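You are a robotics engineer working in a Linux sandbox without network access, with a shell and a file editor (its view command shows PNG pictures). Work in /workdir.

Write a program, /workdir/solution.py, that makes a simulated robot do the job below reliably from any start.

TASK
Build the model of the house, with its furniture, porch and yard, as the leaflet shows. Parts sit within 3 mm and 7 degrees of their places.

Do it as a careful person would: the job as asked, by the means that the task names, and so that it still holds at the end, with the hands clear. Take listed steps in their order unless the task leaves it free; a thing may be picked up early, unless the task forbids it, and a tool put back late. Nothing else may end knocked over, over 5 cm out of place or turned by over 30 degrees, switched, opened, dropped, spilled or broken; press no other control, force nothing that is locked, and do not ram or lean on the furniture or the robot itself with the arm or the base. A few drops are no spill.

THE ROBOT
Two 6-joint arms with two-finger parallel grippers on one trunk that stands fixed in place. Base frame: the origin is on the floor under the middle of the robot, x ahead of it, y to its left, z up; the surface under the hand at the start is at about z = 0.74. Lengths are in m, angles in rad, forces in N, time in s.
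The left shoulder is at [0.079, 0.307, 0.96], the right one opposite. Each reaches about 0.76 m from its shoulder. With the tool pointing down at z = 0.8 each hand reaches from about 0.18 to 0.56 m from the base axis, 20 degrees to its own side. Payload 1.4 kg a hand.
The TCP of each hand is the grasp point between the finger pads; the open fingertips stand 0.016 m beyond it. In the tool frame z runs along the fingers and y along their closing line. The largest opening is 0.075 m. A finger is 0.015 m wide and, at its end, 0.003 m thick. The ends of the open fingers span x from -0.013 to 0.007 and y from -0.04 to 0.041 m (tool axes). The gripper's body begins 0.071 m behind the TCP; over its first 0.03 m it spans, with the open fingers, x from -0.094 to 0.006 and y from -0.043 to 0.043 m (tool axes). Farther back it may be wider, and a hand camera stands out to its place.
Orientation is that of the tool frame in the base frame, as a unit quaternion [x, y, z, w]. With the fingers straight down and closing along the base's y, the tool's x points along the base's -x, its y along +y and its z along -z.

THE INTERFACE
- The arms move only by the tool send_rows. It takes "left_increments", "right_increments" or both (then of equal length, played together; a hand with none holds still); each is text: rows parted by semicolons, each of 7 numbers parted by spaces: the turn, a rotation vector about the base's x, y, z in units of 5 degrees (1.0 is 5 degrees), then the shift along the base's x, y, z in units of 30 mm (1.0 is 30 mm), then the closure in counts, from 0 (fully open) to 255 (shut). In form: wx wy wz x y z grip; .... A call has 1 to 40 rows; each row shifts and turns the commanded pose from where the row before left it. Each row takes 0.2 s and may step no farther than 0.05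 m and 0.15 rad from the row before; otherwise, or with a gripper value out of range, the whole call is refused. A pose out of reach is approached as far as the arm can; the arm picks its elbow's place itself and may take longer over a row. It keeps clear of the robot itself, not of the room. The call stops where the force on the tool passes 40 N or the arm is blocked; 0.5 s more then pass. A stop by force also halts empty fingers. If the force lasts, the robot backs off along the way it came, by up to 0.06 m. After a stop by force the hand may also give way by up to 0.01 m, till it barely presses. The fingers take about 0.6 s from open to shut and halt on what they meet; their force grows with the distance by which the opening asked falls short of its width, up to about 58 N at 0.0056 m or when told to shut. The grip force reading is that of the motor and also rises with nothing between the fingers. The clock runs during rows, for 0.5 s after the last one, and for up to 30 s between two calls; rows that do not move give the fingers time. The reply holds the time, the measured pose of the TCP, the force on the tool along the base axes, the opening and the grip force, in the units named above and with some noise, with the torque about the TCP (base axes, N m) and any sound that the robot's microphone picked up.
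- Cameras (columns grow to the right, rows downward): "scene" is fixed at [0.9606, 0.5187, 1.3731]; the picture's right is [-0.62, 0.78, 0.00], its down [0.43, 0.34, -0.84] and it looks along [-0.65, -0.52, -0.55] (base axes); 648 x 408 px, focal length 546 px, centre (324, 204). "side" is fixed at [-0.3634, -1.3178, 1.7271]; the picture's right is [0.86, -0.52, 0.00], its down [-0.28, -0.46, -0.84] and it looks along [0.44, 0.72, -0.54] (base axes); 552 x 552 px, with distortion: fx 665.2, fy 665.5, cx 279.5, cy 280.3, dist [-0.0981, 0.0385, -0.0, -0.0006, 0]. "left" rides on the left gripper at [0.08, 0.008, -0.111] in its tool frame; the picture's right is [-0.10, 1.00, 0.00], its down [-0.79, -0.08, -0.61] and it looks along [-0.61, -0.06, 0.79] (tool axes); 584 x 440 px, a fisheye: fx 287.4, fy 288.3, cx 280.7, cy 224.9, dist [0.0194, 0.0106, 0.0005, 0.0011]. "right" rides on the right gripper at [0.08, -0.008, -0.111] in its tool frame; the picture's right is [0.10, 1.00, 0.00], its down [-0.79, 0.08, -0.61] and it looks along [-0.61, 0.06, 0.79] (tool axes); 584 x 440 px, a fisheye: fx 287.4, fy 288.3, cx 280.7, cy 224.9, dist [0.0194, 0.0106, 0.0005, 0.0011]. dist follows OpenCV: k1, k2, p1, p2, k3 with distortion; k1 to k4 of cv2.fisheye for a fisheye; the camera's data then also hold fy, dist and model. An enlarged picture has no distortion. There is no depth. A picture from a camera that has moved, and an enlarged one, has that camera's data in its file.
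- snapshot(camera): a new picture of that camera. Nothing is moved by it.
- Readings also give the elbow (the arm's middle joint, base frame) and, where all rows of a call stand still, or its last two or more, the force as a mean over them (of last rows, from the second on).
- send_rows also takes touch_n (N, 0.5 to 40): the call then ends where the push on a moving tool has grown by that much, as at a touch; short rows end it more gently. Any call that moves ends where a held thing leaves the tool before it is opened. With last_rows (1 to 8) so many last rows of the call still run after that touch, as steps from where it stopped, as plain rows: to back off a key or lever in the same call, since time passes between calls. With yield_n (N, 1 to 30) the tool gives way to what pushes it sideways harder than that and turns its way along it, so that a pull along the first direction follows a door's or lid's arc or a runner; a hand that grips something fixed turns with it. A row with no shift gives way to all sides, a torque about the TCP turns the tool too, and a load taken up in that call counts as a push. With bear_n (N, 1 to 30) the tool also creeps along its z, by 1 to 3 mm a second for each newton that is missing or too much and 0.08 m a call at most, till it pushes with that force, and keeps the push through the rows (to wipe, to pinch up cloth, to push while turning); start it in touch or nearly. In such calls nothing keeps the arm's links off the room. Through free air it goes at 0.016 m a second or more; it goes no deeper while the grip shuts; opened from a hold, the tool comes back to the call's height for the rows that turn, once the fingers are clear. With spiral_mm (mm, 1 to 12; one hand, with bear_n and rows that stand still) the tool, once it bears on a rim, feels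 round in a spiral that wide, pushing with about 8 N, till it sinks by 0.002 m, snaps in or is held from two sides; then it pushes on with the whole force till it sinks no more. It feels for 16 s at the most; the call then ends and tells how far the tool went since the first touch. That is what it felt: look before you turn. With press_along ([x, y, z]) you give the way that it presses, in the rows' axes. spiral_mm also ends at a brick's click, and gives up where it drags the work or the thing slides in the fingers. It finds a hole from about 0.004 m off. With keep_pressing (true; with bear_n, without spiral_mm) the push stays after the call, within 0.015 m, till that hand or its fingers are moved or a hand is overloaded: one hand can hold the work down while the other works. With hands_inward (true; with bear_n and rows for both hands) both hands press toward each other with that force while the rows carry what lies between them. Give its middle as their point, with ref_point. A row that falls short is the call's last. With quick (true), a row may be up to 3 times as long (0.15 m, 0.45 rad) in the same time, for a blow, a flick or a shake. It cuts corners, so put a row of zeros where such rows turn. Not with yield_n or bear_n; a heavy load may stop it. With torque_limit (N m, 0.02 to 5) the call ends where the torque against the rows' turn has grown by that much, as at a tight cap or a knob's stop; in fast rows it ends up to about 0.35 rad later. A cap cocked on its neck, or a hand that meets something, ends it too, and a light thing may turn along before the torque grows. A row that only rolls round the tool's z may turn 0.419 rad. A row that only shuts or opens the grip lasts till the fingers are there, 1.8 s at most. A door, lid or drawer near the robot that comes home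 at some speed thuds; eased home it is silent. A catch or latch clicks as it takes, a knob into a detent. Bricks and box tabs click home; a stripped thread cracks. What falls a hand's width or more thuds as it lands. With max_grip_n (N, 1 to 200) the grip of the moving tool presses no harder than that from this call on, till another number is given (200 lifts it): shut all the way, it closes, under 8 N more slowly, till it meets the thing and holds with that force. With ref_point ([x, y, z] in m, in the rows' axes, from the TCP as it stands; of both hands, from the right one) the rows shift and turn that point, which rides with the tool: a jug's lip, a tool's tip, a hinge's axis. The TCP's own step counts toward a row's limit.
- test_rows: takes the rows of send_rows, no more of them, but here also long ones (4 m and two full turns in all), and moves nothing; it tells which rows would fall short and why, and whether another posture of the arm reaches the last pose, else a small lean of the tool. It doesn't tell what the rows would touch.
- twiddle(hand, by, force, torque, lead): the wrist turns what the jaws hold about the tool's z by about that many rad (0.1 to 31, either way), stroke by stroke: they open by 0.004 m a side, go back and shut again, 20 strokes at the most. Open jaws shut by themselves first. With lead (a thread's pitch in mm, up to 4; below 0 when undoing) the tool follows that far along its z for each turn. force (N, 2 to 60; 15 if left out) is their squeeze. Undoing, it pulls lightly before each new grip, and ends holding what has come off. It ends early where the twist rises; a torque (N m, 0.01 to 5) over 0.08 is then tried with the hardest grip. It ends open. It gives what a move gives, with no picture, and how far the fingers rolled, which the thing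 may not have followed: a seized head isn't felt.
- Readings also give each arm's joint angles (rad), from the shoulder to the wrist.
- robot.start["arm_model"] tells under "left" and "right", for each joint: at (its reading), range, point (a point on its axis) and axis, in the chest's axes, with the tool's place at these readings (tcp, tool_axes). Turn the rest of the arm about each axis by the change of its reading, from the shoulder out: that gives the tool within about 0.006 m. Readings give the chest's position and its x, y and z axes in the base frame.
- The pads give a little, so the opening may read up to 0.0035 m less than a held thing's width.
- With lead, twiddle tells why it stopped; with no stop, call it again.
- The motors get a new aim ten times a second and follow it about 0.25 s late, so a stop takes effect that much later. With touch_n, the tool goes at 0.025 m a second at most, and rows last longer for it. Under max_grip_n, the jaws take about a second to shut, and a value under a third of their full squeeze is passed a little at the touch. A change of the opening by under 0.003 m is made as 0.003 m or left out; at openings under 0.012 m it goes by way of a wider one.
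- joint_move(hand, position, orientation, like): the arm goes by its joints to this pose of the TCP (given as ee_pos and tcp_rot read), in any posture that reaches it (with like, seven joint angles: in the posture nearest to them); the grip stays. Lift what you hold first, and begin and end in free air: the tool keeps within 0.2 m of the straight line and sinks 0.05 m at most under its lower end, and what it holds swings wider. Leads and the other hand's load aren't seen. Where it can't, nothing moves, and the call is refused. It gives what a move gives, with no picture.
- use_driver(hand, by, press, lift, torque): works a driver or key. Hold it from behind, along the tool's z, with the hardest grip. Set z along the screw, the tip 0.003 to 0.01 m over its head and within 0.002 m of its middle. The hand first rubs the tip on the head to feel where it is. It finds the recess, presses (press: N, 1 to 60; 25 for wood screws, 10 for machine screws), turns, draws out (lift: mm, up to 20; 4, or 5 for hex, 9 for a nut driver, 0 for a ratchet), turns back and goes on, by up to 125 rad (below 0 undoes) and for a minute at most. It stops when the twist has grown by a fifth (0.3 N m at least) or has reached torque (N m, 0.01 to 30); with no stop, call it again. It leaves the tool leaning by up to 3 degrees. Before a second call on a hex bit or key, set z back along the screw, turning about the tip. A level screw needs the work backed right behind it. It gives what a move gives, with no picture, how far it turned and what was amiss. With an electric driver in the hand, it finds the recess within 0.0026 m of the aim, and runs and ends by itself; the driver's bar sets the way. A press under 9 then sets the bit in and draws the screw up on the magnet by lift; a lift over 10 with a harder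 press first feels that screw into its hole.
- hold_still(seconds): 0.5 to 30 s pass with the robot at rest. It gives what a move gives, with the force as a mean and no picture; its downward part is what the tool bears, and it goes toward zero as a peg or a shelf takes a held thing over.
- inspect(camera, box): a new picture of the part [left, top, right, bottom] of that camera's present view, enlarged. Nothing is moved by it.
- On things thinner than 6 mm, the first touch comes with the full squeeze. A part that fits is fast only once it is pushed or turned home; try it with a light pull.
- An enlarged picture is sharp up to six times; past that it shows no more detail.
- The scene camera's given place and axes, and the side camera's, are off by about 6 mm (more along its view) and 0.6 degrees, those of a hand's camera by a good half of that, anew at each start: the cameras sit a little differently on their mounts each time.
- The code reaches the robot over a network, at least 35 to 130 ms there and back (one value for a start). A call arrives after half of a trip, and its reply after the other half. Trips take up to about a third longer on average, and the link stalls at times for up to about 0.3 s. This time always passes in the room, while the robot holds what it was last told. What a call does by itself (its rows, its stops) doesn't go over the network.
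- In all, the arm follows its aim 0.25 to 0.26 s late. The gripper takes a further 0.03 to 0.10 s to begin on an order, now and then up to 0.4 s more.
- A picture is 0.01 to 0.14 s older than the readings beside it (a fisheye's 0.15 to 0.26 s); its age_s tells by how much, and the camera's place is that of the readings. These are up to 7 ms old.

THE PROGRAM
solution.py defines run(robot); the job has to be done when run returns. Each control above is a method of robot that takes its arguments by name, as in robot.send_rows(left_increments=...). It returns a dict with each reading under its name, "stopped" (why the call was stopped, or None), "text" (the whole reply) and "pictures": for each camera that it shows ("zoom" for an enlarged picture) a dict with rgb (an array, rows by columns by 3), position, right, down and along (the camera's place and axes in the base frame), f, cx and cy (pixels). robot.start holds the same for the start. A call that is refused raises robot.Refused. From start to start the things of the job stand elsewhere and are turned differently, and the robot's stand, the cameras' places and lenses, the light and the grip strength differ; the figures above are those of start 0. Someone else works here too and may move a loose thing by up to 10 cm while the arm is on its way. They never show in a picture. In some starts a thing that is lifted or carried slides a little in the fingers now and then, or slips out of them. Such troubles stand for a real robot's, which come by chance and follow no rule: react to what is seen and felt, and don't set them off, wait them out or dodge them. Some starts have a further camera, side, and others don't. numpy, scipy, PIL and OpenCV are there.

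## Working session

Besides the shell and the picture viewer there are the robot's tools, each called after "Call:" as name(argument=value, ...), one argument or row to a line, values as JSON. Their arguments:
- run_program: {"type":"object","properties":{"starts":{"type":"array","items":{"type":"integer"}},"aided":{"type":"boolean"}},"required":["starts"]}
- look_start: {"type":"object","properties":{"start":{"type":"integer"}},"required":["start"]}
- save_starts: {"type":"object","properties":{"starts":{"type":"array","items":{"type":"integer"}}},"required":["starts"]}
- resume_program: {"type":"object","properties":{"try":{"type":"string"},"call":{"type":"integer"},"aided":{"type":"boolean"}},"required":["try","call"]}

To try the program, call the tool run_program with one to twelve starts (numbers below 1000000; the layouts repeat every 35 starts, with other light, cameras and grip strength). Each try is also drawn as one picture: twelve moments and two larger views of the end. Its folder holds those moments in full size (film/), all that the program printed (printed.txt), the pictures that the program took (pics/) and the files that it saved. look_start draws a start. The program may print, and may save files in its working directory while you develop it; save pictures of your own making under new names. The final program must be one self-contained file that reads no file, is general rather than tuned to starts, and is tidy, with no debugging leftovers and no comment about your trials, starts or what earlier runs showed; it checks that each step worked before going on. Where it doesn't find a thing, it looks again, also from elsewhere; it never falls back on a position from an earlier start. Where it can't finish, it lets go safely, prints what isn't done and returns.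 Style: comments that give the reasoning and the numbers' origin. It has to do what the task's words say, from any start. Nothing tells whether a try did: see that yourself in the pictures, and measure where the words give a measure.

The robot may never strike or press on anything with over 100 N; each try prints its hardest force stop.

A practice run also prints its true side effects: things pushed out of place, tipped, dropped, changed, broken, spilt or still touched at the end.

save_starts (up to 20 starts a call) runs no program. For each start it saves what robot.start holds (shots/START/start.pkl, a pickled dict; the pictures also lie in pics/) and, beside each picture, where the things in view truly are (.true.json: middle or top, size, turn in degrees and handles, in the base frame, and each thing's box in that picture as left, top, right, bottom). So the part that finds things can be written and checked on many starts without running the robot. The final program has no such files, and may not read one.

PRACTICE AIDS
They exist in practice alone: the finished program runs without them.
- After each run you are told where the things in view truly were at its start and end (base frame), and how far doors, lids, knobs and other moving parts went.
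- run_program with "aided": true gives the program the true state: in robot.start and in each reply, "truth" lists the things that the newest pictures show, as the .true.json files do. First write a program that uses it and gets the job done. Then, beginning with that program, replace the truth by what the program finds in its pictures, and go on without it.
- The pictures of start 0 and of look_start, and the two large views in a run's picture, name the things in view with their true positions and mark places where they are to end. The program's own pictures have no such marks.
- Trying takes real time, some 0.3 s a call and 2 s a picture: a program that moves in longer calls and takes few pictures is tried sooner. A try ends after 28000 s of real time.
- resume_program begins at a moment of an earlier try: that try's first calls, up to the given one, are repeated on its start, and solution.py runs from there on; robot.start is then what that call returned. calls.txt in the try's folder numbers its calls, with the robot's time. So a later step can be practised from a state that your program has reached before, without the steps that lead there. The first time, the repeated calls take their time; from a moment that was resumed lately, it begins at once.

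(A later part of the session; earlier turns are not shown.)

View /workdir/v/a.png

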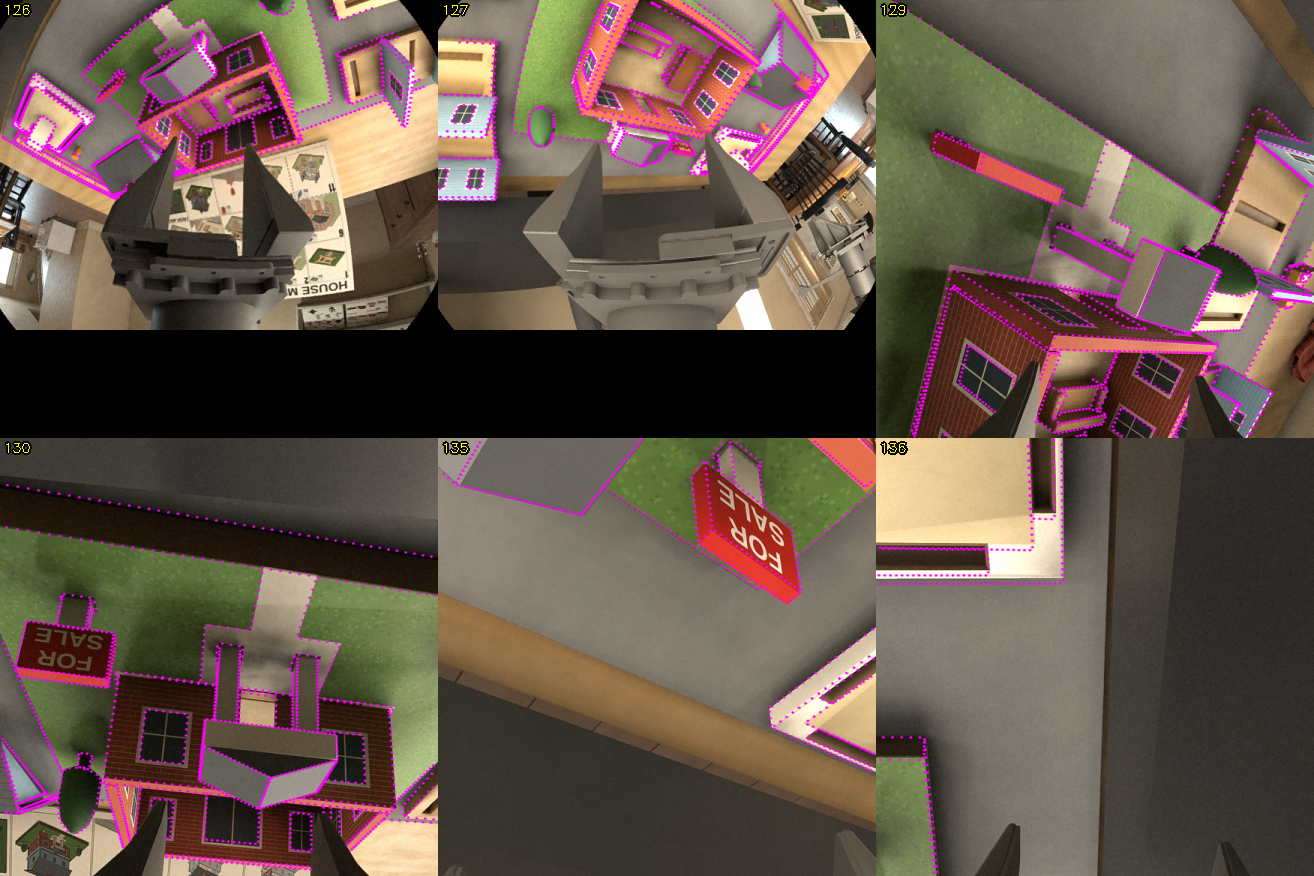

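```bash
cd /workdir/dev; wc -l *.py | tail -40; cat a_geom.py b_parts.py
```

```text
    24 j2.py
    16 j3.py
    16 j4.py
    14 j5.py
     3 n.py
    61 ntools.py
     4 t1.py
     8 t2.py
     9 u1.py
    38 u2.py
    17 u3.py
    39 u4.py
    15 u5.py
    23 u6.py
     4 u7.py
    17 u8.py
    14 u9.py
     4 v1.py
    18 v2.py
    22 v3.py
    11 v4.py
     9 v5.py
    13 v6.py
    24 v7.py
    15 v8.py
    19 v9.py
    19 w1.py
     5 w2.py
    15 w3.py
     9 x1.py
    10 x2.py
    26 y1.py
    15 y2.py
    19 y3.py
    11 y4.py
    22 y5.py
    31 z_exp.py
   138 z_log.py
    19 z_run.py
  3033 total
import contextlib
import functools
import itertools

import cv2
import numpy as np
from scipy.optimize import linear_sum_assignment
from scipy.sparse.csgraph import dijkstra
from scipy.spatial import ConvexHull
from scipy.spatial.transform import Rotation

MM = 1e-3
DEG = np.pi / 180
X, Y, Z = np.eye(3)
RANDOM = np.random.default_rng(0)


class Trouble(Exception):
    """A step didn't work out; the builder takes stock and tries again."""


class NoWay(Trouble):
    """A move couldn't be planned; nothing has moved."""


class Stopped(Trouble):
    """An arm didn't get to the end of its move."""

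    def __init__(self, arm, reason):
        super().__init__(f'the {arm.name} arm stopped: {reason}')
        self.arm = arm


# ----------------------------------------------------------------------------------------------
# Poses are 4 x 4 matrices, or stacks of them. A change of pose is six numbers: a turn, a shift.
# ----------------------------------------------------------------------------------------------

def turn(vector):
    vector = np.array(vector, float)
    if vector.ndim == 1:
        return cv2.Rodrigues(vector)[0]
    return Rotation.from_rotvec(vector.reshape(-1, 3)).as_matrix().reshape(*vector.shape, 3)


def about(axis, radians):
    """The rotation about x, y or z (0, 1, 2)."""
    i, j = (axis + 1) % 3, (axis + 2) % 3
    R = np.zeros(np.shape(radians) + (3, 3))
    R[..., axis, axis] = 1
    R[..., i, i] = R[..., j, j] = np.cos(radians)
    R[..., j, i] = np.sin(radians)
    R[..., i, j] = -R[..., j, i]
    return R


def pose(R=np.eye(3), p=(0, 0, 0)):
    T = np.zeros(np.broadcast_shapes(np.shape(R)[:-2], np.shape(p)[:-1]) + (4, 4))
    T[..., :3, :3], T[..., :3, 3], T[..., 3, 3] = R, p, 1
    return T


def at(x=0, y=0, z=0, yaw=0):
    """An upright pose from millimetres and degrees."""
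    return pose(about(2, np.multiply(yaw, DEG)), np.stack(np.broadcast_arrays(x, y, z), -1) * MM)


def inv(T):
    R = T[..., :3, :3].swapaxes(-1, -2)
    return pose(R, -(R @ T[..., :3, 3:])[..., 0])


def apply(T, points):
    points = np.asarray(points)
    if points.ndim == 1:
        return T[..., :3, :3] @ points + T[..., :3, 3]
    return points @ T[..., :3, :3].swapaxes(-1, -2) + T[..., None, :3, 3]


def shifted(T, shift):
    return pose(T[..., :3, :3], T[..., :3, 3] + shift)


def nudged(T, change):
    """T turned about its own origin and shifted, both in the outer axes."""
    return pose(turn(change[..., :3]) @ T[..., :3, :3], T[..., :3, 3] + change[..., 3:])


def difference(T, origin):
    """The change that nudges origin to T."""
    R = T[..., :3, :3] @ origin[..., :3, :3].swapaxes(-1, -2)
    turns = Rotation.from_matrix(R.reshape(-1, 3, 3)).as_rotvec().reshape(R.shape[:-1])
    return np.concatenate([turns, T[..., :3, 3] - origin[..., :3, 3]], -1)


def length(v):
    return np.sqrt(np.einsum('...i,...i', v, v))


def unit(v):
    return v / np.maximum(length(v), 1e-12)[..., None]


def angle(a, b):
    return np.arccos(np.clip((a * b).sum(-1), -1, 1))


def six(turn_deg, shift_mm):
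    """Sizes for a change of pose, each given once for all axes or three times."""
    return np.r_[np.broadcast_to(turn_deg, 3) * DEG, np.broadcast_to(shift_mm, 3) * MM]


def spread(turn_deg, shift_mm, lever=np.zeros(3)):
    """The covariance of a pose from its standard deviations about a pivot; lever leads from there to its origin."""
    A = np.eye(6)
    A[3:, :3] = np.cross(np.eye(3), lever).T
    return A @ np.diag(six(turn_deg, shift_mm) ** 2) @ A.T


def scattered(T, covariance, count):
    """T itself, and poses drawn at random about it."""
    return nudged(T, RANDOM.multivariate_normal(np.zeros(6), covariance, count) * (np.arange(count) > 0)[:, None])


# ----------------------------------------------------------------------------------------------
# Shapes: unions of convex solids plus painted lines. They are written in mm and kept in metres.
# ----------------------------------------------------------------------------------------------

class Solid:
    """The convex hull of some points, in one colour."""

    def __init__(self, points, colour=None):
        points = np.array(points, float) * MM
        hull = ConvexHull(points)
        same = np.abs(hull.equations[:, None] - hull.equations).max(2) < 1e-6
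        first, face_of = np.unique(same.argmax(1), return_inverse=True)
        self.colour = colour
        self.planes = hull.equations[first]
        self.corners = points[hull.vertices]
        self.triangles = points[hull.simplices]
        self.edges = [(*points[list({*hull.simplices[i]} & {*hull.simplices[j]})], *self.planes[face_of[[i, j]], :3])
                      for i, neighbours in enumerate(hull.neighbors) for j in neighbours
                      if j > i and face_of[i] != face_of[j]]


def rectangle(x, y, z, centre=(0, 0)):
    return [(centre[0] + a * x / 2, centre[1] + b * y / 2, z) for a, b in ((-1, -1), (1, -1), (1, 1), (-1, 1))]


def circle(diameter, z, centre=(0, 0), n=16):
    angles = np.arange(n) * 2 * np.pi / n
    return [(centre[0] + diameter / 2 * np.cos(a), centre[1] + diameter / 2 * np.sin(a), z) for a in angles]


def box(x, y, z, colour=None):
    """A box from its two ends along each axis; a single number is a width about zero."""
    spans = [(-s / 2, s / 2) if np.isscalar(s) else s for s in (x, y, z)]
    return Solid(list(itertools.product(*spans)), colour)


def lathe(rings, colour=None, centre=(0, 0), n=16):
    """A round solid from its (diameter, height) pairs."""
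    return Solid([p for diameter, z in rings for p in circle(diameter, z, centre, n)], colour)


def outline(points, normal=Z, closed=True):
    """Painted lines or the rim of a hole, on a face with this normal."""
    points = np.array(points, float) * MM
    ends = zip(points, np.roll(points, -1, 0)) if closed else itertools.pairwise(points)
    return [(a, b, normal, normal) for a, b in ends]


class Shape:
    """patches are (low corner, high corner, colour): boxes within which the surface is painted over."""

    def __init__(self, solids, lines=(), patches=()):
        self.solids, self.patches = solids, patches
        self.corners = np.vstack([s.corners for s in solids])
        self.low, self.high = self.corners.min(0), self.corners.max(0)
        self.middle = (self.low + self.high) / 2
        self.radius = length(self.corners - self.middle).max()
        self.planes = np.vstack([s.planes for s in solids])
        self.first = np.cumsum([0] + [len(s.planes) for s in solids[:-1]])
        edges = [e for s in solids for e in s.edges]
        self.edges = np.array(edges + list(lines))
        self.painted = np.arange(len(self.edges)) >= len(edges)

    def distance(self, points):
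        """Signed distance of points; beyond corners it is on the small, safe side."""
        heights = self.planes[:, :3] @ points.T + self.planes[:, 3:]
        return np.min([part.max(0) for part in np.split(heights, self.first[1:])], 0)

    def cast(self, origin, rays):
        """Where origin + t * ray first meets the shape: t, or inf for a miss."""
        slope = rays @ self.planes[:, :3].T
        slope[np.abs(slope) < 1e-12] = 1e-12
        t = -(self.planes[:, :3] @ origin + self.planes[:, 3]) / slope
        enter = np.maximum.reduceat(np.where(slope < 0, t, -np.inf), self.first, axis=1)
        leave = np.minimum.reduceat(np.where(slope > 0, t, np.inf), self.first, axis=1)
        return np.where((enter > leave) | (enter < 0), np.inf, enter).min(1)

    def colours(self, points):
        """The name of the colour at each of these points of the surface."""
        heights = np.maximum.reduceat(points @ self.planes[:, :3].T + self.planes[:, 3], self.first, axis=1)
        names = np.array([s.colour for s in self.solids], object)[np.abs(heights).argmin(1)]
        for low, high, colour in self.patches:
            names[np.all((points / MM > low) & (points / MM < high), 1)] = colour
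        return names

    @functools.cache
    def edge_samples(self, spacing):
        """Points along the edges: place, direction, the two faces' normals and 'is painted'."""
        a, b = self.edges[:, 0], self.edges[:, 1]
        count = np.round(length(b - a) / spacing).astype(int).clip(length(b - a) > 0.3 * spacing, None)
        which = np.repeat(np.arange(len(a)), count)
        along = np.concatenate([(np.arange(n) + 0.5) / max(n, 1) for n in count])
        points = a[which] + along[:, None] * (b - a)[which]
        n1, n2, painted = self.edges[which, 2], self.edges[which, 3], self.painted[which]
        # Where two solids join flush there is no edge to be seen: the face runs on beyond it.
        keep = np.ones(len(points), bool)
        for n, m in ((n1, n2), (n2, n1)):
            beyond = points + 0.2 * MM * unit(m - n * (m * n).sum(1, keepdims=True))
            keep &= (self.distance(beyond - 0.05 * MM * n) > 0) | (self.distance(beyond + 0.05 * MM * n) < 0)
        keep |= painted | (self.colours(points + 0.1 * MM * n1) != self.colours(points - 0.1 * MM * (n1 + n2)))
        return tuple(v[keep] for v in (points, unit(b - a)[which], n1, n2, painted))

    def seen_edges(self, eye, spacing):
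        """The edge points that show from eye, were nothing in the way: place and direction."""
        points, along, n1, n2, painted = self.edge_samples(2.0 ** np.round(np.log2(spacing)))
        sight = unit(eye - points)
        c1, c2 = (n1 * sight).sum(1), (n2 * sight).sum(1)
        crease = (np.minimum(c1, c2) > 0) & ((n1 * n2).sum(1) < 0.8)
        ok = np.where(painted, c1 > 0.15, (c1 * c2 < 0) | crease) & (np.abs((along * sight).sum(1)) < 0.97)
        ok[ok] = self.cast(eye, -sight[ok]) > length(eye - points[ok]) - 0.3 * MM
        return points[ok], along[ok]

    def core(self):
        """Points inside it, leaving out a peg below its origin, for holes aren't modelled."""
        points = RANDOM.uniform(self.low, self.high, (600, 3))
        return points[(self.distance(points) < 0) & (points[:, 2] > min(0, self.high[2] - 5 * MM))]

    @functools.cache
    def skin(self, spacing):
        """The corners, and points all over the surface."""
        points = []
        for a, b, c in np.vstack([s.triangles for s in self.solids]):
            n = int(np.ceil(2 * max(length(e) for e in (b - a, c - a, c - b)) / spacing))
            i, j = np.nonzero(np.add.outer(np.arange(n + 1), np.arange(n + 1)) <= n)
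            points.append(a + np.outer(i / n, b - a) + np.outer(j / n, c - a))
        points = np.vstack([self.corners] + points)
        points = points[self.distance(points) > -0.1 * MM]
        # Of each cell the point is kept that stands out most.
        points = points[np.argsort(-length(points - self.middle))]
        return points[np.unique(np.floor((points - self.middle) / spacing), axis=0, return_index=True)[1]]


class Body:
    """Something with a pose: a part, a fixture, a hand or a camera. It rides on its parent, if any."""

    def __init__(self, shape, local, parent=None):
        self.shape, self.local, self.parent = shape, local, parent

    @property
    def T(self):
        return self.parent.T @ self.local if self.parent else self.local

    @property
    def middle(self):
        return apply(self.T, self.shape.middle)

    @property
    def corners(self):
        return apply(self.T, self.shape.corners)

    def lineage(self):
        return [self] + (self.parent.lineage() if self.parent else [])

    def attach(self, parent, T=None):
        """Ride on another parent from now on, standing at T or where it is."""
        T = self.T if T is None else T
        self.parent, self.local = parent, inv(parent.T) @ T if parent else T

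    def cast(self, origin, rays):
        """As Shape.cast for unit rays in the outer frame; those that pass wide are sorted out first."""
        T, t = self.T, np.full(len(rays), np.inf)
        offset = apply(T, self.shape.middle) - origin
        near = offset @ offset - np.maximum(rays @ offset, 0) ** 2 < self.shape.radius ** 2
        if near.any():
            t[near] = self.shape.cast((origin - T[:3, 3]) @ T[:3, :3], rays[near] @ T[:3, :3])
        return t


def cast(bodies, origin, rays):
    """How far these unit rays get before they meet one of the bodies."""
    return np.min([np.full(len(rays), np.inf)] + [body.cast(origin, rays) for body in bodies], 0)


def gaps(points, radii, bodies, far=0.02):
    """How far balls about these points stay from the bodies, told up to far."""
    flat = np.ascontiguousarray(points.reshape(-1, 3).T)
    radii = np.broadcast_to(radii, points.shape[:-1]).ravel()
    result = np.full(len(radii), far)
    if len(radii):
        low, high = flat - (radii + far), flat + (radii + far)
        lowest, highest = low.min(1), high.max(1)
        for body in bodies:
            T, corners = body.T, body.corners
            first, last = corners.min(0), corners.max(0)
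            if np.all((lowest < last) & (highest > first)):
                near = np.flatnonzero(np.all((low < last[:, None]) & (high > first[:, None]), 0))
                for chunk in np.array_split(near, len(near) // 4000 + 1):
                    distance = body.shape.distance((flat[:, chunk].T - T[:3, 3]) @ T[:3, :3])
                    result[chunk] = np.minimum(result[chunk], distance - radii[chunk])
    return result.reshape(points.shape[:-1])


# ----------------------------------------------------------------------------------------------
# The kit. All sizes were measured in enlarged pictures. A part's origin lies in the plane on
# which it comes to sit; its peg is below that. The front of the house is toward -y.
# ----------------------------------------------------------------------------------------------

PEG = 7.5         # mm; every peg, tab and plinth is about this long
MAT = 9           # mm; the mat's thickness
LAWN = 22         # mm; the base's thickness
TABLE_TOP = 0.74  # from the task's text; the arms are calibrated to the kit, so it needn't be exact


def peg(x, y, colour='tan', top=0, depth=PEG):
    """Pegs and holes both have 1 mm chamfers, so a peg finds its hole from 2 mm off."""
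    return Solid(rectangle(x, y, top) + rectangle(x, y, 1 - depth) + rectangle(x - 2, y - 2, -depth), colour)


def storey_lines(z, y):
    """A storey's beige floor and the rims of its four wall slots."""
    return [line for s in (-1, 1) for size, centre in (((116.6, 8.5), (0, y + 52 * s)), ((8.5, 63), (72 * s, y)))
            for line in outline(rectangle(*size, z, centre))]


def base_shape():
    lines = storey_lines(0, 28)
    for x, y, centre in ((154.4, 114.4, (0, 28)), (46.6, 20.6, (-28, 40)), (24.6, 46.6, (32, 28)),
                         (12.5, 12.5, (-19, -52)), (12.5, 12.5, (19, -52)), (14.3, 7.3, (88, -70))):
        lines += outline(rectangle(x, y, 0, centre))
    for centre in ((-101, -66), (108, 62)):
        lines += outline(circle(10, 0, centre, 8))
    for s in (-1, 1):
        lines += outline([(32.1 * s, -29, 0), (32.1 * s, -68.2, 0), (11 * s, -68.2, 0), (11 * s, -100, 0)], Z, False)
    return Shape([box(260, 200, (-LAWN, 0), 'green')], lines,
                 [((-131, -101, -23), (131, 101, -1), None), ((-77, -29, -1), (77, 85, 1), 'beige'),
                  ((-32, -100, -1), (32, -29, 1), None)])


def wall_shape(long, colour, panes, door=0):
    """panes are the windows' (middle, width); door is the width of a doorway or French window."""
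    frames = [(x - w / 2, x + w / 2, 20, 50) for x, w in panes] + [(-door / 2, door / 2, 2, 48)] * (door > 0)
    lines = [line for a, b, low, high in frames for s in (-1, 1)
             for line in outline([(a, 3 * s, low), (b, 3 * s, low), (b, 3 * s, high), (a, 3 * s, high)], Y * s)]
    patches = [((a - 3, -4, low - 3), (b + 3, 4, high + 3), None) for a, b, low, high in frames]
    return Shape([box(150 if long else 96, 6, (0, 62), colour), peg(114 if long else 60, 6)], lines, patches)


def roof_shape():
    slabs = [Solid([(x, s * y, z) for x in (-86.5, 86.5) for y, z in ((0, 46), (0, 42.4), (69.5, 1.5), (67.9, -1))], 'slate')
             for s in (-1, 1)]
    return Shape(slabs + [Solid(rectangle(156, 126, 0) + [(-78, 0, 41), (78, 0, 41)], 'blue'),
                          box(24, 24, (30, 71.5), 'chimney'),
                          Solid(rectangle(136, 96, 0) + rectangle(131, 91, -PEG), 'tan')],
                 outline(circle(11.7, 71.5, n=8)))


def tray_shape():
    """The mat with the two wall racks and the strip for the small parts, which are fixed on it."""
    holders = [box((x - a / 2, x + a / 2), (y - b / 2, y + b / 2), (0, 12), 'tan')
               for x, y, a, b in ((-62.5, 250, 165, 140), (110, 252.5, 84, 165), (10, -390, 300, 31))]
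    return Shape([box((-175, 185), 900, (-MAT, 0), 'grey')] + holders)


class Kind:
    """A sort of part.

    turns: how many ways round it fits its seat. depth: how far (mm) it sinks into it.
    holds: (point to pinch, closing axis, width, cost); a hold nearer the middle costs less.
    """
    PINCH = 9 * MM  # the fingers pinch this far beyond the TCP

    def __init__(self, name, shape, turns, holds, depth=PEG, stands=True):
        self.name, self.shape, self.holds, self.depth, self.stands = name, shape, holds, depth * MM, stands
        self.turns = at(yaw=np.arange(turns) * 360 / turns)
        self.drop = (3.5 if stands else 1.5) * MM  # from how far above its seat it falls into it safely

    def grasps(self):
        """The tool's poses in the part's frame that keep the hand clear of it; their widths and costs."""
        poses, widths, costs = [], [], []
        for point, axis, width, cost in self.holds:
            for closing in (axis, -axis):
                along = -Z if abs(axis[2]) < 0.5 else Y
                R = np.c_[np.cross(closing, along), closing, along] @ about(1, np.arange(0, 360, 10) * DEG)
                tools = pose(R, np.multiply(point, MM) - self.PINCH * R[:, :, 2])
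                body = [Body(self.shape, np.eye(4))]
                wide = gaps(apply(tools, hand_points(width * MM + 12 * MM)), HAND_RADII, body).min(1)
                shut = gaps(apply(tools, hand_points(width * MM + 2 * MM)), 0, body).min(1)
                tools = tools[(wide > 0) & (shut > 0)]
                poses, widths, costs = poses + list(tools), widths + [width * MM] * len(tools), costs + [cost] * len(tools)
        return np.array(poses), np.array(widths), np.array(costs)

    def rests(self):
        """The ways it can stand or lie on a level top, the upright one first."""
        hull = ConvexHull(self.shape.corners)
        centre = np.average([s.corners.mean(0) for s in self.shape.solids], 0,
                            [ConvexHull(s.corners).volume for s in self.shape.solids])
        normals = [-Z]
        for plane in hull.equations:
            foot = centre - plane[:3] * (plane[:3] @ centre + plane[3] + 0.02 * MM)
            balanced = (hull.equations[:, :3] @ foot + hull.equations[:, 3]).max() < 0
            if balanced and all(angle(self.turns[:, :3, :3] @ plane[:3], n).min() > 12 * DEG for n in normals):
                normals.append(plane[:3])
        rotations = [Rotation.align_vectors([-Z], [n])[0].as_matrix() for n in normals]
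        return [pose(R, -(R @ self.shape.middle) * (1, 1, 0) - Z * (self.shape.corners @ R[2]).min()) for R in rotations]


def wall_kind(name, long, colour, panes, door=0):
    end = 75 if long else 48
    holds = [((x, 0, 46), Y, 6, x / 50) for x in np.arange(0, end - 15, 14 if long else 13)] + [((0, 0, 54), Y, 6, 1)]
    # For a wall that lies flat: across its height, at an end where there is no tab.
    holds += [((end - 9, y, 31), Z, 62, 3) for y in (-2.5, 2.5)]
    return Kind(name, wall_shape(long, colour, panes, door), 2, holds, stands=False)


SOFA = Kind('sofa', Shape([peg(44, 18, 'sofa'), box(49.6, 24, (0, 10.7), 'sofa'), box(49.6, (5, 12), (10.7, 21.5), 'sofa'),
                           box((-24.8, -19.8), (-12, 5), (10.7, 15.6), 'sofa'), box((19.8, 24.8), (-12, 5), (10.7, 15.6), 'sofa')]),
            1, [((0, 0, 9), Y, 24, 0.3), ((0, 1, 9.5), X, 49.6, 0), ((0, 7, 12), X, 49.6, 1), ((0, -5, 6), X, 49.6, 1)])
TABLE = Kind('table', Shape([peg(22, 44), box(24, 46, (0, 2), 'rug'), box(25.6, 49.4, (13, 21.7), 'brown'),
                             box(18, (-18, -14), (2, 13), 'brown'), box(18, (14, 18), (2, 13), 'brown')]),
             2, [((0, 0, 18), X, 25.6, 0), ((0, 0, 18), Y, 49.4, 0.3), ((6, 0, 17), Y, 49.4, 1)])
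BED = Kind('bed', Shape([peg(24, 42), box(27.6, (-23.8, 21), (0, 11.6), 'yellow'), box(27.6, (21, 24.5), (0, 21.3), 'brown'),
                         box(18, (10, 19), (11.6, 15), 'white')]),
           1, [((0, 0, 9), X, 27.6, 0), ((0, 0.3, 9), Y, 48.3, 0.3), ((-7, 0.3, 7), Y, 48.3, 1), ((7, 0.3, 7), Y, 48.3, 1)])
DOOR_WALL = wall_kind('doorway wall', True, 'brick', ((-48, 22), (48, 22)), 20)
LONG_BRICK = wall_kind('long brick wall', True, 'brick', ((-52, 16), (52, 16)), 40)
SHORT_BRICK = wall_kind('short brick wall', False, 'brick', ((-22, 18), (22, 18)))
LONG_BLUE = wall_kind('long blue wall', True, 'blue', ((-48, 18), (0, 18), (48, 18)))
SHORT_BLUE = wall_kind('short blue wall', False, 'blue', ((0, 24),))
COLUMN = Kind('column', Shape([Solid(rectangle(8, 8, 56) + rectangle(10, 10, 55) + rectangle(10, 10, -7) + rectangle(8, 8, -8), 'white')]),
              4, [((0, 0, 36), X, 10, 0), ((0, 0, 46), X, 10, 0.3), ((0, 0, 4), X, 10, 2)], 8, False)
PORCH = Kind('porch roof', Shape([box(58, 30, (0, 13), 'white'), Solid(rectangle(58, 30, 13) + [(0, -15, 25), (0, 15, 25)], 'grey')],
                                 [line for x in (-19, 19) for line in outline(rectangle(13, 13, 0, (x, 0)), -Z)]),
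             2, [((0, 0, 11), Y, 30, 0), ((0, 0, 9.5), X, 58, 0.7), ((0, 7, 7), X, 58, 1.5)], 7)
SIGN = Kind('sign', Shape([peg(12, 5, 'white', 16, 8), box(36, 5.4, (16, 40), 'red')]),
            2, [((0, 0, 28), Y, 5.4, 0), ((0, 0, 30), X, 36, 1), ((0, 1.5, 28), X, 36, 2), ((0, 0, 0), X, 12, 2)], 8, False)
TREE = Kind('tree', Shape([lathe(((6, -8), (8, -7), (8, 12)), 'trunk', n=12),
                           lathe(((14, 12), (26, 16), (25, 36), (18, 50), (4, 58)), 'leaf')]),
            16, [((0, 0, 28), X, 25.5, 0), ((0, 0, 1), X, 8, 2)], 8, False)
POT = Kind('chimney pot', Shape([lathe(((8, -6.5), (10, -5.5), (10, 0)), 'orange', n=12), lathe(((14.7, 0), (14.9, 20)), 'orange')]),
           16, [((0, 0, 11), X, 14.8, 0)], 6.5, False)
FLOOR = Kind('upper floor', Shape([box(158, 118, (0, 11), 'white'), box(21.8, 31.8, (11, 60.8), 'white'),
                                   Solid(rectangle(136, 96, 0) + rectangle(131, 91, -PEG), 'tan')],
                                  storey_lines(11, 0) + outline(rectangle(136, 96, 11)) + outline(rectangle(26.5, 44.4, 11, (42, 0))),
                                  [((-68, -48, 10), (68, 48, 12), 'beige'), ((28, -23, 10), (56, 23, 12), None)]),
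             1, [((0, 0, 42), X, 21.8, 0), ((0, 0, 42), Y, 31.6, 0)])
ROOF = Kind('roof', roof_shape(), 2, [((0, 0, 59), X, 24, 0), ((0, 0, 59), Y, 24, 0)])
BASE = Kind('lawn base', base_shape(), 1, [])
TRAY = Kind('mat', tray_shape(), 1, [])

# The leaflet's steps: the part, what it is put on, and where on that. The long walls go toward the
# outer sides of their slots, since the short ones have only 1 mm of room at each end between them.
OUTWARD = 0.8
STEPS = ((SOFA, BASE, at(-28, 40)), (TABLE, BASE, at(32, 28)),
         (DOOR_WALL, BASE, at(0, -24 - OUTWARD)), (LONG_BRICK, BASE, at(0, 80 + OUTWARD)),
         (SHORT_BRICK, BASE, at(72, 28, 0, 90)), (SHORT_BRICK, BASE, at(-72, 28, 0, -90)),
         (COLUMN, BASE, at(-19, -52)), (COLUMN, BASE, at(19, -52)), (PORCH, BASE, at(0, -52, 49)),
         (SIGN, BASE, at(88, -70)), (TREE, BASE, at(-101, -66)), (TREE, BASE, at(108, 62)),
         (FLOOR, BASE, at(0, 28, 62)), (BED, FLOOR, at(42, 0, 11)),
         (LONG_BLUE, FLOOR, at(0, -52 - OUTWARD, 11)), (LONG_BLUE, FLOOR, at(0, 52 + OUTWARD, 11)),
         (SHORT_BLUE, FLOOR, at(72, 0, 11, 90)), (SHORT_BLUE, FLOOR, at(-72, 0, 11, -90)),
         (ROOF, FLOOR, at(0, 0, 73)), (POT, ROOF, at(0, 0, 71.5)))

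# A short wall goes down between the long ones before its tab comes to the slot.
GATES = dict.fromkeys((SHORT_BRICK, SHORT_BLUE), (62 * MM, PEG * MM))

# The holders on the mat: the kinds that fit each, and where they stand in it.
SLOTS = ([((DOOR_WALL, LONG_BRICK, LONG_BLUE), at(x, 250, 12, 90)) for x in (-130, -85, -40, 5)]
         + [((SHORT_BRICK, SHORT_BLUE), at(110, y, 12)) for y in (185, 230, 275, 320)]
         + [((kind,), at(x, -390, 12, 90)) for kind, x in
            ((SIGN, -125.5), (COLUMN, -70), (TREE, -15), (POT, 35), (TREE, 85), (COLUMN, 140))])

# Before its walls are told apart, the mat is fitted with a plain wall in each rack's slot.
LOADED_TRAY = Shape(TRAY.shape.solids + [Solid(apply(T, kinds[0].shape.solids[0].corners) / MM) for kinds, T in SLOTS[:8]])

# The leaflet leans back beyond the mat's far edge; this wedge holds it with room to spare.
LEAFLET = Shape([Solid([(x, y, z) for y in (-330, 310) for x, z in ((195, -MAT), (300, 280), (450, 280), (450, -MAT))])])
```

```bash
cd /workdir/dev; cat c_arm.py
```

```text
# ----------------------------------------------------------------------------------------------
# The arms. Link lengths are those of robot.start["arm_model"]; the locked third joint is left out.
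# ----------------------------------------------------------------------------------------------

SIDES = {'left': 1, 'right': -1}
DOWN = np.diag([-1.0, 1.0, -1.0])       # the tool pointing straight down
WRIST = np.array([-0.044, 0, -0.1663])  # where the last two axes meet, in the tool's frame
# The joints' ranges less 0.08 rad, since the controller cuts rows short 0.04 rad before the ends.
# The elbow also keeps 0.3 rad from straight (0.24), where the arm gets weak and unsteady.
LOWEST = np.array([-1.4, -1.45, 0.55, -1.45, 0.3, -1.98])
HIGHEST = np.array([1.9, 1.98, 2.85, 1.45, 2.84, 1.98])
LEVERS = np.array([0.45, 0.45, 0.35, 0.25, 0.2, 0.12])  # about how far the hand's parts go per radian
WIDEST = 0.075
PARKED = np.array([-0.6, -0.05, 1.85, 1.3, np.pi / 2, 0])  # an idle arm waits high up, out to its own side

# A finger's sections, measured with the other hand's camera: height above the TCP, front and back
# along the tool's x, and the outer face's distance from half the opening.
FINGER = np.array(((-15.2, 6.4, -4, 3), (-4, 7, -15, 5), (7, 7, -25, 6.8), (16, 7, -33, 9.3), (25, 7, -41, 13.3),
                   (42, 7, -57, 20.4), (52, 7, -86.3, 24.5), (60, 7, -92, 24.5)))


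def finger_ring(h, opening=0, count=2):
    """Points round a finger at height h. Its inner face leans by 3 degrees, so it pinches with its end."""
    front, back, outer = (np.interp(h, FINGER[:, 0], column) for column in FINGER.T[1:])
    return np.array([(x, opening / 2 + y, -h) for x in np.linspace(front, back, count) for y in (0.049 * (h + 16), outer)])


def finger_solids(opening, sections=len(FINGER)):
    return [Solid(np.vstack([finger_ring(h, opening) for h in pair]) * (1, side, 1))
            for side in (-1, 1) for pair in itertools.pairwise(FINGER[:sections, 0])]


RAIL = Shape([box((-100, 7), 124, (-92, -56))])


@functools.cache
def hand_shape(opening):
    """Fingers (opening in mm), rail, wrist, and the camera on its stalk."""
    return Shape(finger_solids(opening) + RAIL.solids + [lathe(((58, -92), (66, -220)), None, (-44, 0), 8),
                                                         box((-15, 80), 24, (-131, -117)), box((68, 94), 40, (-125, -99))])


def hand_balls():
    """The hand as balls (x, y, z, radius, side of the finger), with more margin away from the tips."""
    balls = [(x, y * side, z, 1 + 0.04 * (h + 15), side) for side in (-1, 1)
             for h, count in ((-15.2, 3), (-10, 4), (-4, 5), (2, 5), (9, 5), (17, 5), (27, 5), (39, 6), (52, 7))
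             for x, y, z in finger_ring(h, 0, count)]
    balls += [(x, y, -77, 20, 0) for x in (-86, -60, -34, -8) for y in (-50, -25, 0, 25, 50)]
    balls += [(-44, 0, z, 38, 0) for z in (-110, -140, -170, -200)]
    balls += [(x, 0, -123, 15, 0) for x in (5, 25, 45, 62)] + [(80, 0, -111, 25, 0)]
    balls = np.array(balls)
    return balls[:, :3] * MM, balls[:, 3] * MM, balls[:, 4:] * Y / 2


HAND_POINTS, HAND_RADII, HAND_SLIDES = hand_balls()


def hand_points(opening):
    return HAND_POINTS + HAND_SLIDES * np.asarray(opening)[..., None, None]


# The upper arm, forearm and wrist link in their joints' frames, as shapes and as rows of balls.
LINK_SHAPES = [Shape([box(*spans)]) for spans in ((70, 80, (-40, 300)), ((-40, 285), 76, (-35, 95)), (80, 80, (-110, 35)))]
LINK_POINTS = [np.linspace(a, b, n) * MM for a, b, n in (((0, 0, 130), (0, 0, 264), 3), ((30, 0, 55), (245, 0, 55), 5),
                                                         ((0, 0, -20), (0, 0, -74), 2))]
LINK_RADIUS = 0.055
# The robot's own platform, shoulders and mast.
TRUNK = [Body(Shape([solid]), np.eye(4)) for solid in (
    box((-200, 156), 960, (700, 855)), *(lathe(((122, 850), (122, 1010)), None, (60, y), 12) for y in (-300, 300)),
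    lathe(((90, 850), (90, 1600)), None, (-35, 0), 8))]


class Keepout(Body):
    """A part of the robot where its controller believes it to be, which can be centimetres off the truth."""
    MARGIN = 9 * MM  # what the controller keeps clear, as test_rows tells


def link_frames(side, q, stretch=np.zeros(3)):
    """The frames of the six joints and of the tool."""
    q, s = np.moveaxis(q, -1, 0), np.moveaxis(stretch, -1, 0)[..., None]
    steps = ((2, -side * q[0], (0.06, 0.3 * side, 0.96)),
             (1, q[1], 0.02 * X + s[0] * Y),
             (1, q[2] - np.pi / 2, (0.264 + s[1]) * Z),
             (1, q[3] - np.pi / 2, (0.245 + s[2]) * X + 0.06 * Z),
             (0, side * (q[4] - np.pi / 2), -0.074 * Z),
             (2, side * q[5], (0, 0, 0)))
    frames = list(itertools.accumulate((pose(about(axis, radians), shift) for axis, radians, shift in steps), np.matmul))
    return frames + [frames[-1] @ pose(DOWN, -DOWN @ WRIST)]


def joints_for(side, T):
    """Joint angles for a tool pose. Out of reach, the elbow's angle comes out below its range."""
    x, y, z = np.moveaxis(apply(T, WRIST) - (0.06, 0.3 * side, 0.96), -1, 0)
    azimuth = np.arctan2(y, x)
    M = about(2, -azimuth) @ T[..., :3, :3] @ DOWN
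    pitch, roll = np.arctan2(M[..., 0, 2], M[..., 2, 2]), np.arctan2(M[..., 1, 0], M[..., 1, 1])
    swing = -np.arcsin(np.clip(M[..., 1, 2], -1, 1))
    r, z = np.hypot(x, y) - 0.02 + 0.074 * np.sin(pitch), z + 0.074 * np.cos(pitch)
    upper, fore = 0.264, np.hypot(0.245, 0.06)
    bend = np.arccos(np.clip((r * r + z * z - upper ** 2 - fore ** 2) / (2 * upper * fore), -1, 1))
    shoulder = np.arctan2(r, z) - np.arctan2(fore * np.sin(bend), upper + fore * np.cos(bend))
    elbow = bend + np.arctan2(0.06, 0.245)
    return np.stack([-side * azimuth, shoulder, elbow, pitch + np.pi - shoulder - elbow,
                     side * swing + np.pi / 2, side * roll], -1)


def slack(q):
    """How far (rad) the nearest joint is from the end of its range; negative beyond it."""
    return np.minimum(q - LOWEST, HIGHEST - q).min(-1)


def read_tool(reply, name):
    return pose(Rotation.from_quat(reply[name + '_tcp_rot']).as_matrix(), reply[name + '_ee_pos'])


def read_joints(reply, name):
    """The joint angles come rounded to 1 mrad; the TCP's place, good to 0.1 mm, sharpens them."""
    q = np.delete(reply[name + '_joint angles'], 2)
    tools = link_frames(SIDES[name], q + np.vstack([np.zeros(6), 1e-5 * np.eye(6)]))[-1]
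    weights = 1 / six(0.035, 0.06)
    J = difference(tools[1:], tools[0]).T / 1e-5 * weights[:, None]
    return q + np.linalg.solve(J.T @ J + np.eye(6) / 0.3e-3 ** 2, J.T @ (difference(read_tool(reply, name), tools[0]) * weights))


def camera_pose(picture):
    u, _, v = np.linalg.svd(np.c_[picture['right'], picture['down'], picture['along']])
    return pose(u @ v, picture['position'])


class Calibration:
    """Where a hand's camera truly is for given joint readings: a Kalman filter fed by the pictures.

    The unknowns: the stand of the arm, the joints' zeros, their sag under the arm's weight, their
    play, three link lengths, the camera's mount, and a drift that is forgotten as the joints move.
    """
    STAND, ZERO, SAG, PLAY, LINKS, MOUNT, DRIFT = (slice(a, b) for a, b in itertools.pairwise((0, 6, 12, 18, 24, 27, 33, 39)))
    WANDER = 0.08 * DEG
    NOISE = spread(0.03, 0.12)

    def __init__(self, side, mount, q):
        self.side, self.mount, self.q = side, mount, q
        self.state, self.play = np.zeros(39), np.zeros(6)
        self.covariance = np.diag(np.r_[
            six((1.2, 1.2, 2), (25, 25, 8)), np.full(6, 2.0) * DEG, np.r_[0, 0.1, 0.15, 0.8, 0.8, 0] * DEG,
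            np.full(6, 0.08) * DEG, np.full(3, 1.5) * MM, six(0.5, 3.5), np.full(6, self.WANDER)] ** 2)

    def follow(self, q):
        """Take note of a new reading."""
        step = q - self.q
        self.play = np.clip(self.play + step / (0.12 * DEG), -1, 1)
        keep = np.ones(39)
        keep[self.DRIFT] = np.exp(-np.abs(step) / 0.05 - length(step) / 0.5 - 0.02)
        self.state *= keep
        self.covariance = self.covariance * np.outer(keep, keep) + np.diag((1 - keep ** 2) * self.WANDER ** 2)
        self.q = q

    def weights(self, q):
        """The torque (N m) of the links' weight at each joint, with guessed masses: only its course matters."""
        frames = link_frames(self.side, q)
        masses = ((1.0, (0, 0, 0.13)), (1.0, (0.12, 0, 0.05)), (0.45, (0, 0, -0.05)), (0.4, (0, 0, -0.02)), (0.7, (0, 0, -0.08)))
        loads = [(mass, apply(frame, centre)) for (mass, centre), frame in zip(masses, frames[1:6])]
        torques = np.zeros(q.shape)
        for j in range(1, 5):
            axis = frames[j][..., :3, 1] if j < 4 else frames[j][..., :3, 0] * self.side
            arm = sum(mass * (centre - frames[j][..., :3, 3]) for mass, centre in loads[j - 1:])
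            torques[..., j] = 9.81 * (arm[..., 0] * axis[..., 1] - arm[..., 1] * axis[..., 0])
        return torques

    def frames(self, q, s):
        """The true frames of the links and, last, of the camera, were the unknowns s."""
        true = q + s[..., self.ZERO] + s[..., self.SAG] * self.weights(q) + s[..., self.PLAY] * self.play + s[..., self.DRIFT]
        shoulder = at(60, 300 * self.side, 960)
        stand = nudged(shoulder, s[..., self.STAND]) @ inv(shoulder)
        frames = link_frames(self.side, true, s[..., self.LINKS])
        return [stand @ frame for frame in (*frames[1:4], frames[-1] @ (self.mount @ nudged(np.eye(4), s[..., self.MOUNT])))]

    def predict(self):
        """The camera's pose now, its covariance, and its derivatives by the unknowns."""
        poses = self.frames(self.q, self.state + np.vstack([np.zeros(39), 1e-5 * np.eye(39)]))[-1]
        J = difference(poses[1:], poses[0]).T / 1e-5
        return poses[0], J @ self.covariance @ J.T + self.NOISE, J

    def learn(self, seen, covariance):
        """Take over the pose and covariance that a fit made of the prediction."""
        T, expected, J = self.predict()
        gain = self.covariance @ J.T @ np.linalg.inv(expected)
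        self.state += gain @ difference(seen, T)
        self.covariance -= gain @ (expected - covariance) @ gain.T
        self.covariance = (self.covariance + self.covariance.T) / 2


class Arm:
    """One arm: where it truly is, what it holds, and how it is moved."""
    # About how far (rad) each joint stays behind its command by friction, seen in slow sweeps.
    DEAD_BAND = np.array([2, 6, 4, 6, 5, 4]) * 1e-3
    EMPTY = 1.5 * MM  # the thinnest part has 5 mm, and the pads give by 3.5 mm at most

    def __init__(self, robot, name):
        self.robot, self.name, self.side = robot, name, SIDES[name]
        self.q = self.aim = read_joints(robot.start, name)
        self.grip, self.load, self.other, self.trend = 0, None, None, np.zeros(6)
        self.hand = Body(None, None)
        self.wary = 0  # a further margin, after the controller has cut a move short
        self.forget()
        self.take_reading(robot.start)

    def forget(self):
        """Back to what the robot says of itself."""
        mount = inv(read_tool(self.robot.start, self.name)) @ camera_pose(self.robot.start['pictures'][self.name])
        self.calibration, self.hand.local = Calibration(self.side, mount, self.q), inv(mount)
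        self.update()

    def take_reading(self, reply):
        self.q, self.opening = read_joints(reply, self.name), reply[self.name + '_opening']
        self.calibration.follow(self.q)
        self.hand.shape = hand_shape(round(self.opening / MM))
        self.update()

    def update(self):
        """A new body for the camera, so that older pictures keep the pose they were taken from."""
        *links, camera = self.calibration.frames(self.q, self.calibration.state)
        self.hand.parent = self.camera = Body(None, camera)
        self.links = [Body(shape, T) for shape, T in zip(LINK_SHAPES, links)]

    @property
    def parked(self):
        return np.allclose(self.q, PARKED, atol=0.06)

    @property
    def cargo(self):
        """Points all over what it holds, in the tool's frame."""
        return apply(self.load.local, self.load.shape.skin(8 * MM)) if self.load else None

    def cameras(self, q):
        """The true pose of the camera at these readings."""
        return self.calibration.frames(q, self.calibration.state)[-1]

    def tool(self, q):
        return self.cameras(q) @ self.hand.local

    def joints(self, T, rounds=3):
        """The readings at which the tool truly stands at T."""
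        q = joints_for(self.side, T)
        for _ in range(rounds):
            q = joints_for(self.side, link_frames(self.side, q)[-1] @ inv(self.tool(q)) @ T)
        return q

    def bodies(self, q=None, opening=None):
        """The links and the hand, as they are or as they would be; truly, and then by the readings."""
        q, opening = (self.q, self.opening) if q is None else (q, opening)
        shapes = [*LINK_SHAPES, hand_shape(round(min(opening, WIDEST) / MM))]
        *links, camera = self.calibration.frames(q, self.calibration.state)
        read = link_frames(self.side, q)
        return [*map(Body, shapes, [*links, camera @ self.hand.local]), *map(Keepout, shapes, [*read[1:4], read[-1]])]

    def clearances(self, q, opening, obstacles, load=None):
        """How far the arm and a load (points in the tool's frame) stay from the obstacles, and from what the controller guards."""
        *links, camera = self.calibration.frames(q, self.calibration.state)
        tool, read, hand = camera @ self.hand.local, link_frames(self.side, q), hand_points(opening)
        guarded = [body for body in obstacles if isinstance(body, Keepout)]
        real = [body for body in obstacles if not isinstance(body, Keepout)]

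        def balls(frames):
            return np.concatenate([apply(T, points) for T, points in zip(frames, LINK_POINTS)], 1)

        truly = [(apply(tool, hand), HAND_RADII, real + TRUNK), (balls(links), LINK_RADIUS, real)]
        truly += [] if load is None else [(apply(tool, load), 0, real + TRUNK)]
        believed = [(apply(read[-1], hand), HAND_RADII + Keepout.MARGIN, guarded + TRUNK),
                    (balls(read[1:4]), LINK_RADIUS + Keepout.MARGIN, guarded + TRUNK[-1:])]
        return np.stack([np.min([gaps(*check, 0.04).min(1) for check in checks], 0) for checks in (truly, believed)], -1) - (0, self.wary)

    def clearance(self, *arguments):
        return self.clearances(*arguments).min(1)

    def send(self, aims, rest=1, **options):
        """Lead the command through these joint angles, a row each, and then rest some rows."""
        tools = link_frames(self.side, np.vstack([self.aim, *aims] + [aims[-1]] * rest))[-1]
        rows = [' '.join(f'{v:.5f}' for v in step) + f' {self.grip}' for step in difference(tools[1:], tools[:-1]) / six(5, 30)]
        for step in np.diff([self.aim, *aims], axis=0):
            self.trend = np.clip(self.trend + step / self.DEAD_BAND, -1, 1)
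        self.aim = aims[-1]
        for start in range(0, len(rows), 40):
            try:
                reply = self.robot.send_rows(**{self.name + '_increments': ';'.join(rows[start:start + 40])}, **options)
                self.take_reading(reply)
                self.other.take_reading(reply)
                reason = reply['stopped'] or 'out of reach' in reply['text'] and 'a pose was out of reach'
                self.wary = min(self.wary + 6 * MM * ('would meet' in reply['text']), 18 * MM)
            except self.robot.Refused as refusal:
                reason = refusal
            if reason or self.load and self.opening < self.EMPTY:
                # After a stop, or a row that fell short, the command is back where the arm is.
                self.aim, self.trend = self.q, np.zeros(6)
                raise Stopped(self, reason or 'its fingers are empty')

    def follow(self, path, speed=0.04):
        """Go along a line of joint readings, at speed metres a row, setting off and arriving gently.

        The command keeps its lead over the readings. Friction's share of that flips where a joint
        turns back by more than the 2 mrad that it scatters anyway.
        """
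        steps = np.diff([self.q, *path], axis=0)
        headings = list(itertools.accumulate(steps / 1e-3, lambda heading, step: np.clip(heading + step, -1, 1), initial=self.trend))
        path = np.vstack([self.q, path]) + self.aim - self.q + self.DEAD_BAND * (headings - self.trend)
        legs = np.diff(path, axis=0)
        # A row may turn the tool by 0.15 rad at most. Very short rows get lost, so a short move is one row.
        rows = np.r_[0, np.cumsum(np.maximum(np.abs(legs) @ LEVERS / speed, np.abs(legs).sum(1) / 0.14) + 1e-9)]
        count = int(np.ceil(rows[-1])) + 2 * (rows[-1] > 1)
        pace = np.minimum(1, np.minimum(np.arange(1, count + 1), np.arange(count, 0, -1)) / 2)
        marks = np.cumsum(pace) / pace.sum() * rows[-1]
        self.send(np.array([np.interp(marks, rows, column) for column in path.T]).T)

    def glide(self, goal, share=1.0):
        """Take the tool to goal, or this share of the way, in a straight line."""
        start = self.hand.T
        self.follow(self.joints(nudged(start, np.linspace(0, share, 9)[1:, None] * difference(goal, start))), 0.016)

    def miss(self, goal):
        """How far the fingertips and the load are from where goal has them. Height counts for less."""
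        points = np.vstack([Z * Kind.PINCH, *([apply(self.load.local, self.load.shape.corners)] if self.load else [])])
        return length((apply(self.hand.T, points) - apply(goal, points)) * (1, 1, 0.6)).max()

    def settle(self, goal, tolerance, tries=4):
        """Each move ends up to some millimetres off, by friction; make up for that by the readings."""
        for _ in range(tries):
            if self.miss(goal) > tolerance:
                self.glide(goal, 0.75)

    def set_opening(self, opening):
        """Takes effect with the next move."""
        self.grip = int(round(255 * (1 - min(opening, WIDEST) / WIDEST)))

    def open(self, opening):
        self.set_opening(opening)
        self.send([self.aim])

    def shut(self, force):
        self.grip = 255
        self.send([self.aim], rest=3, max_grip_n=force)
```

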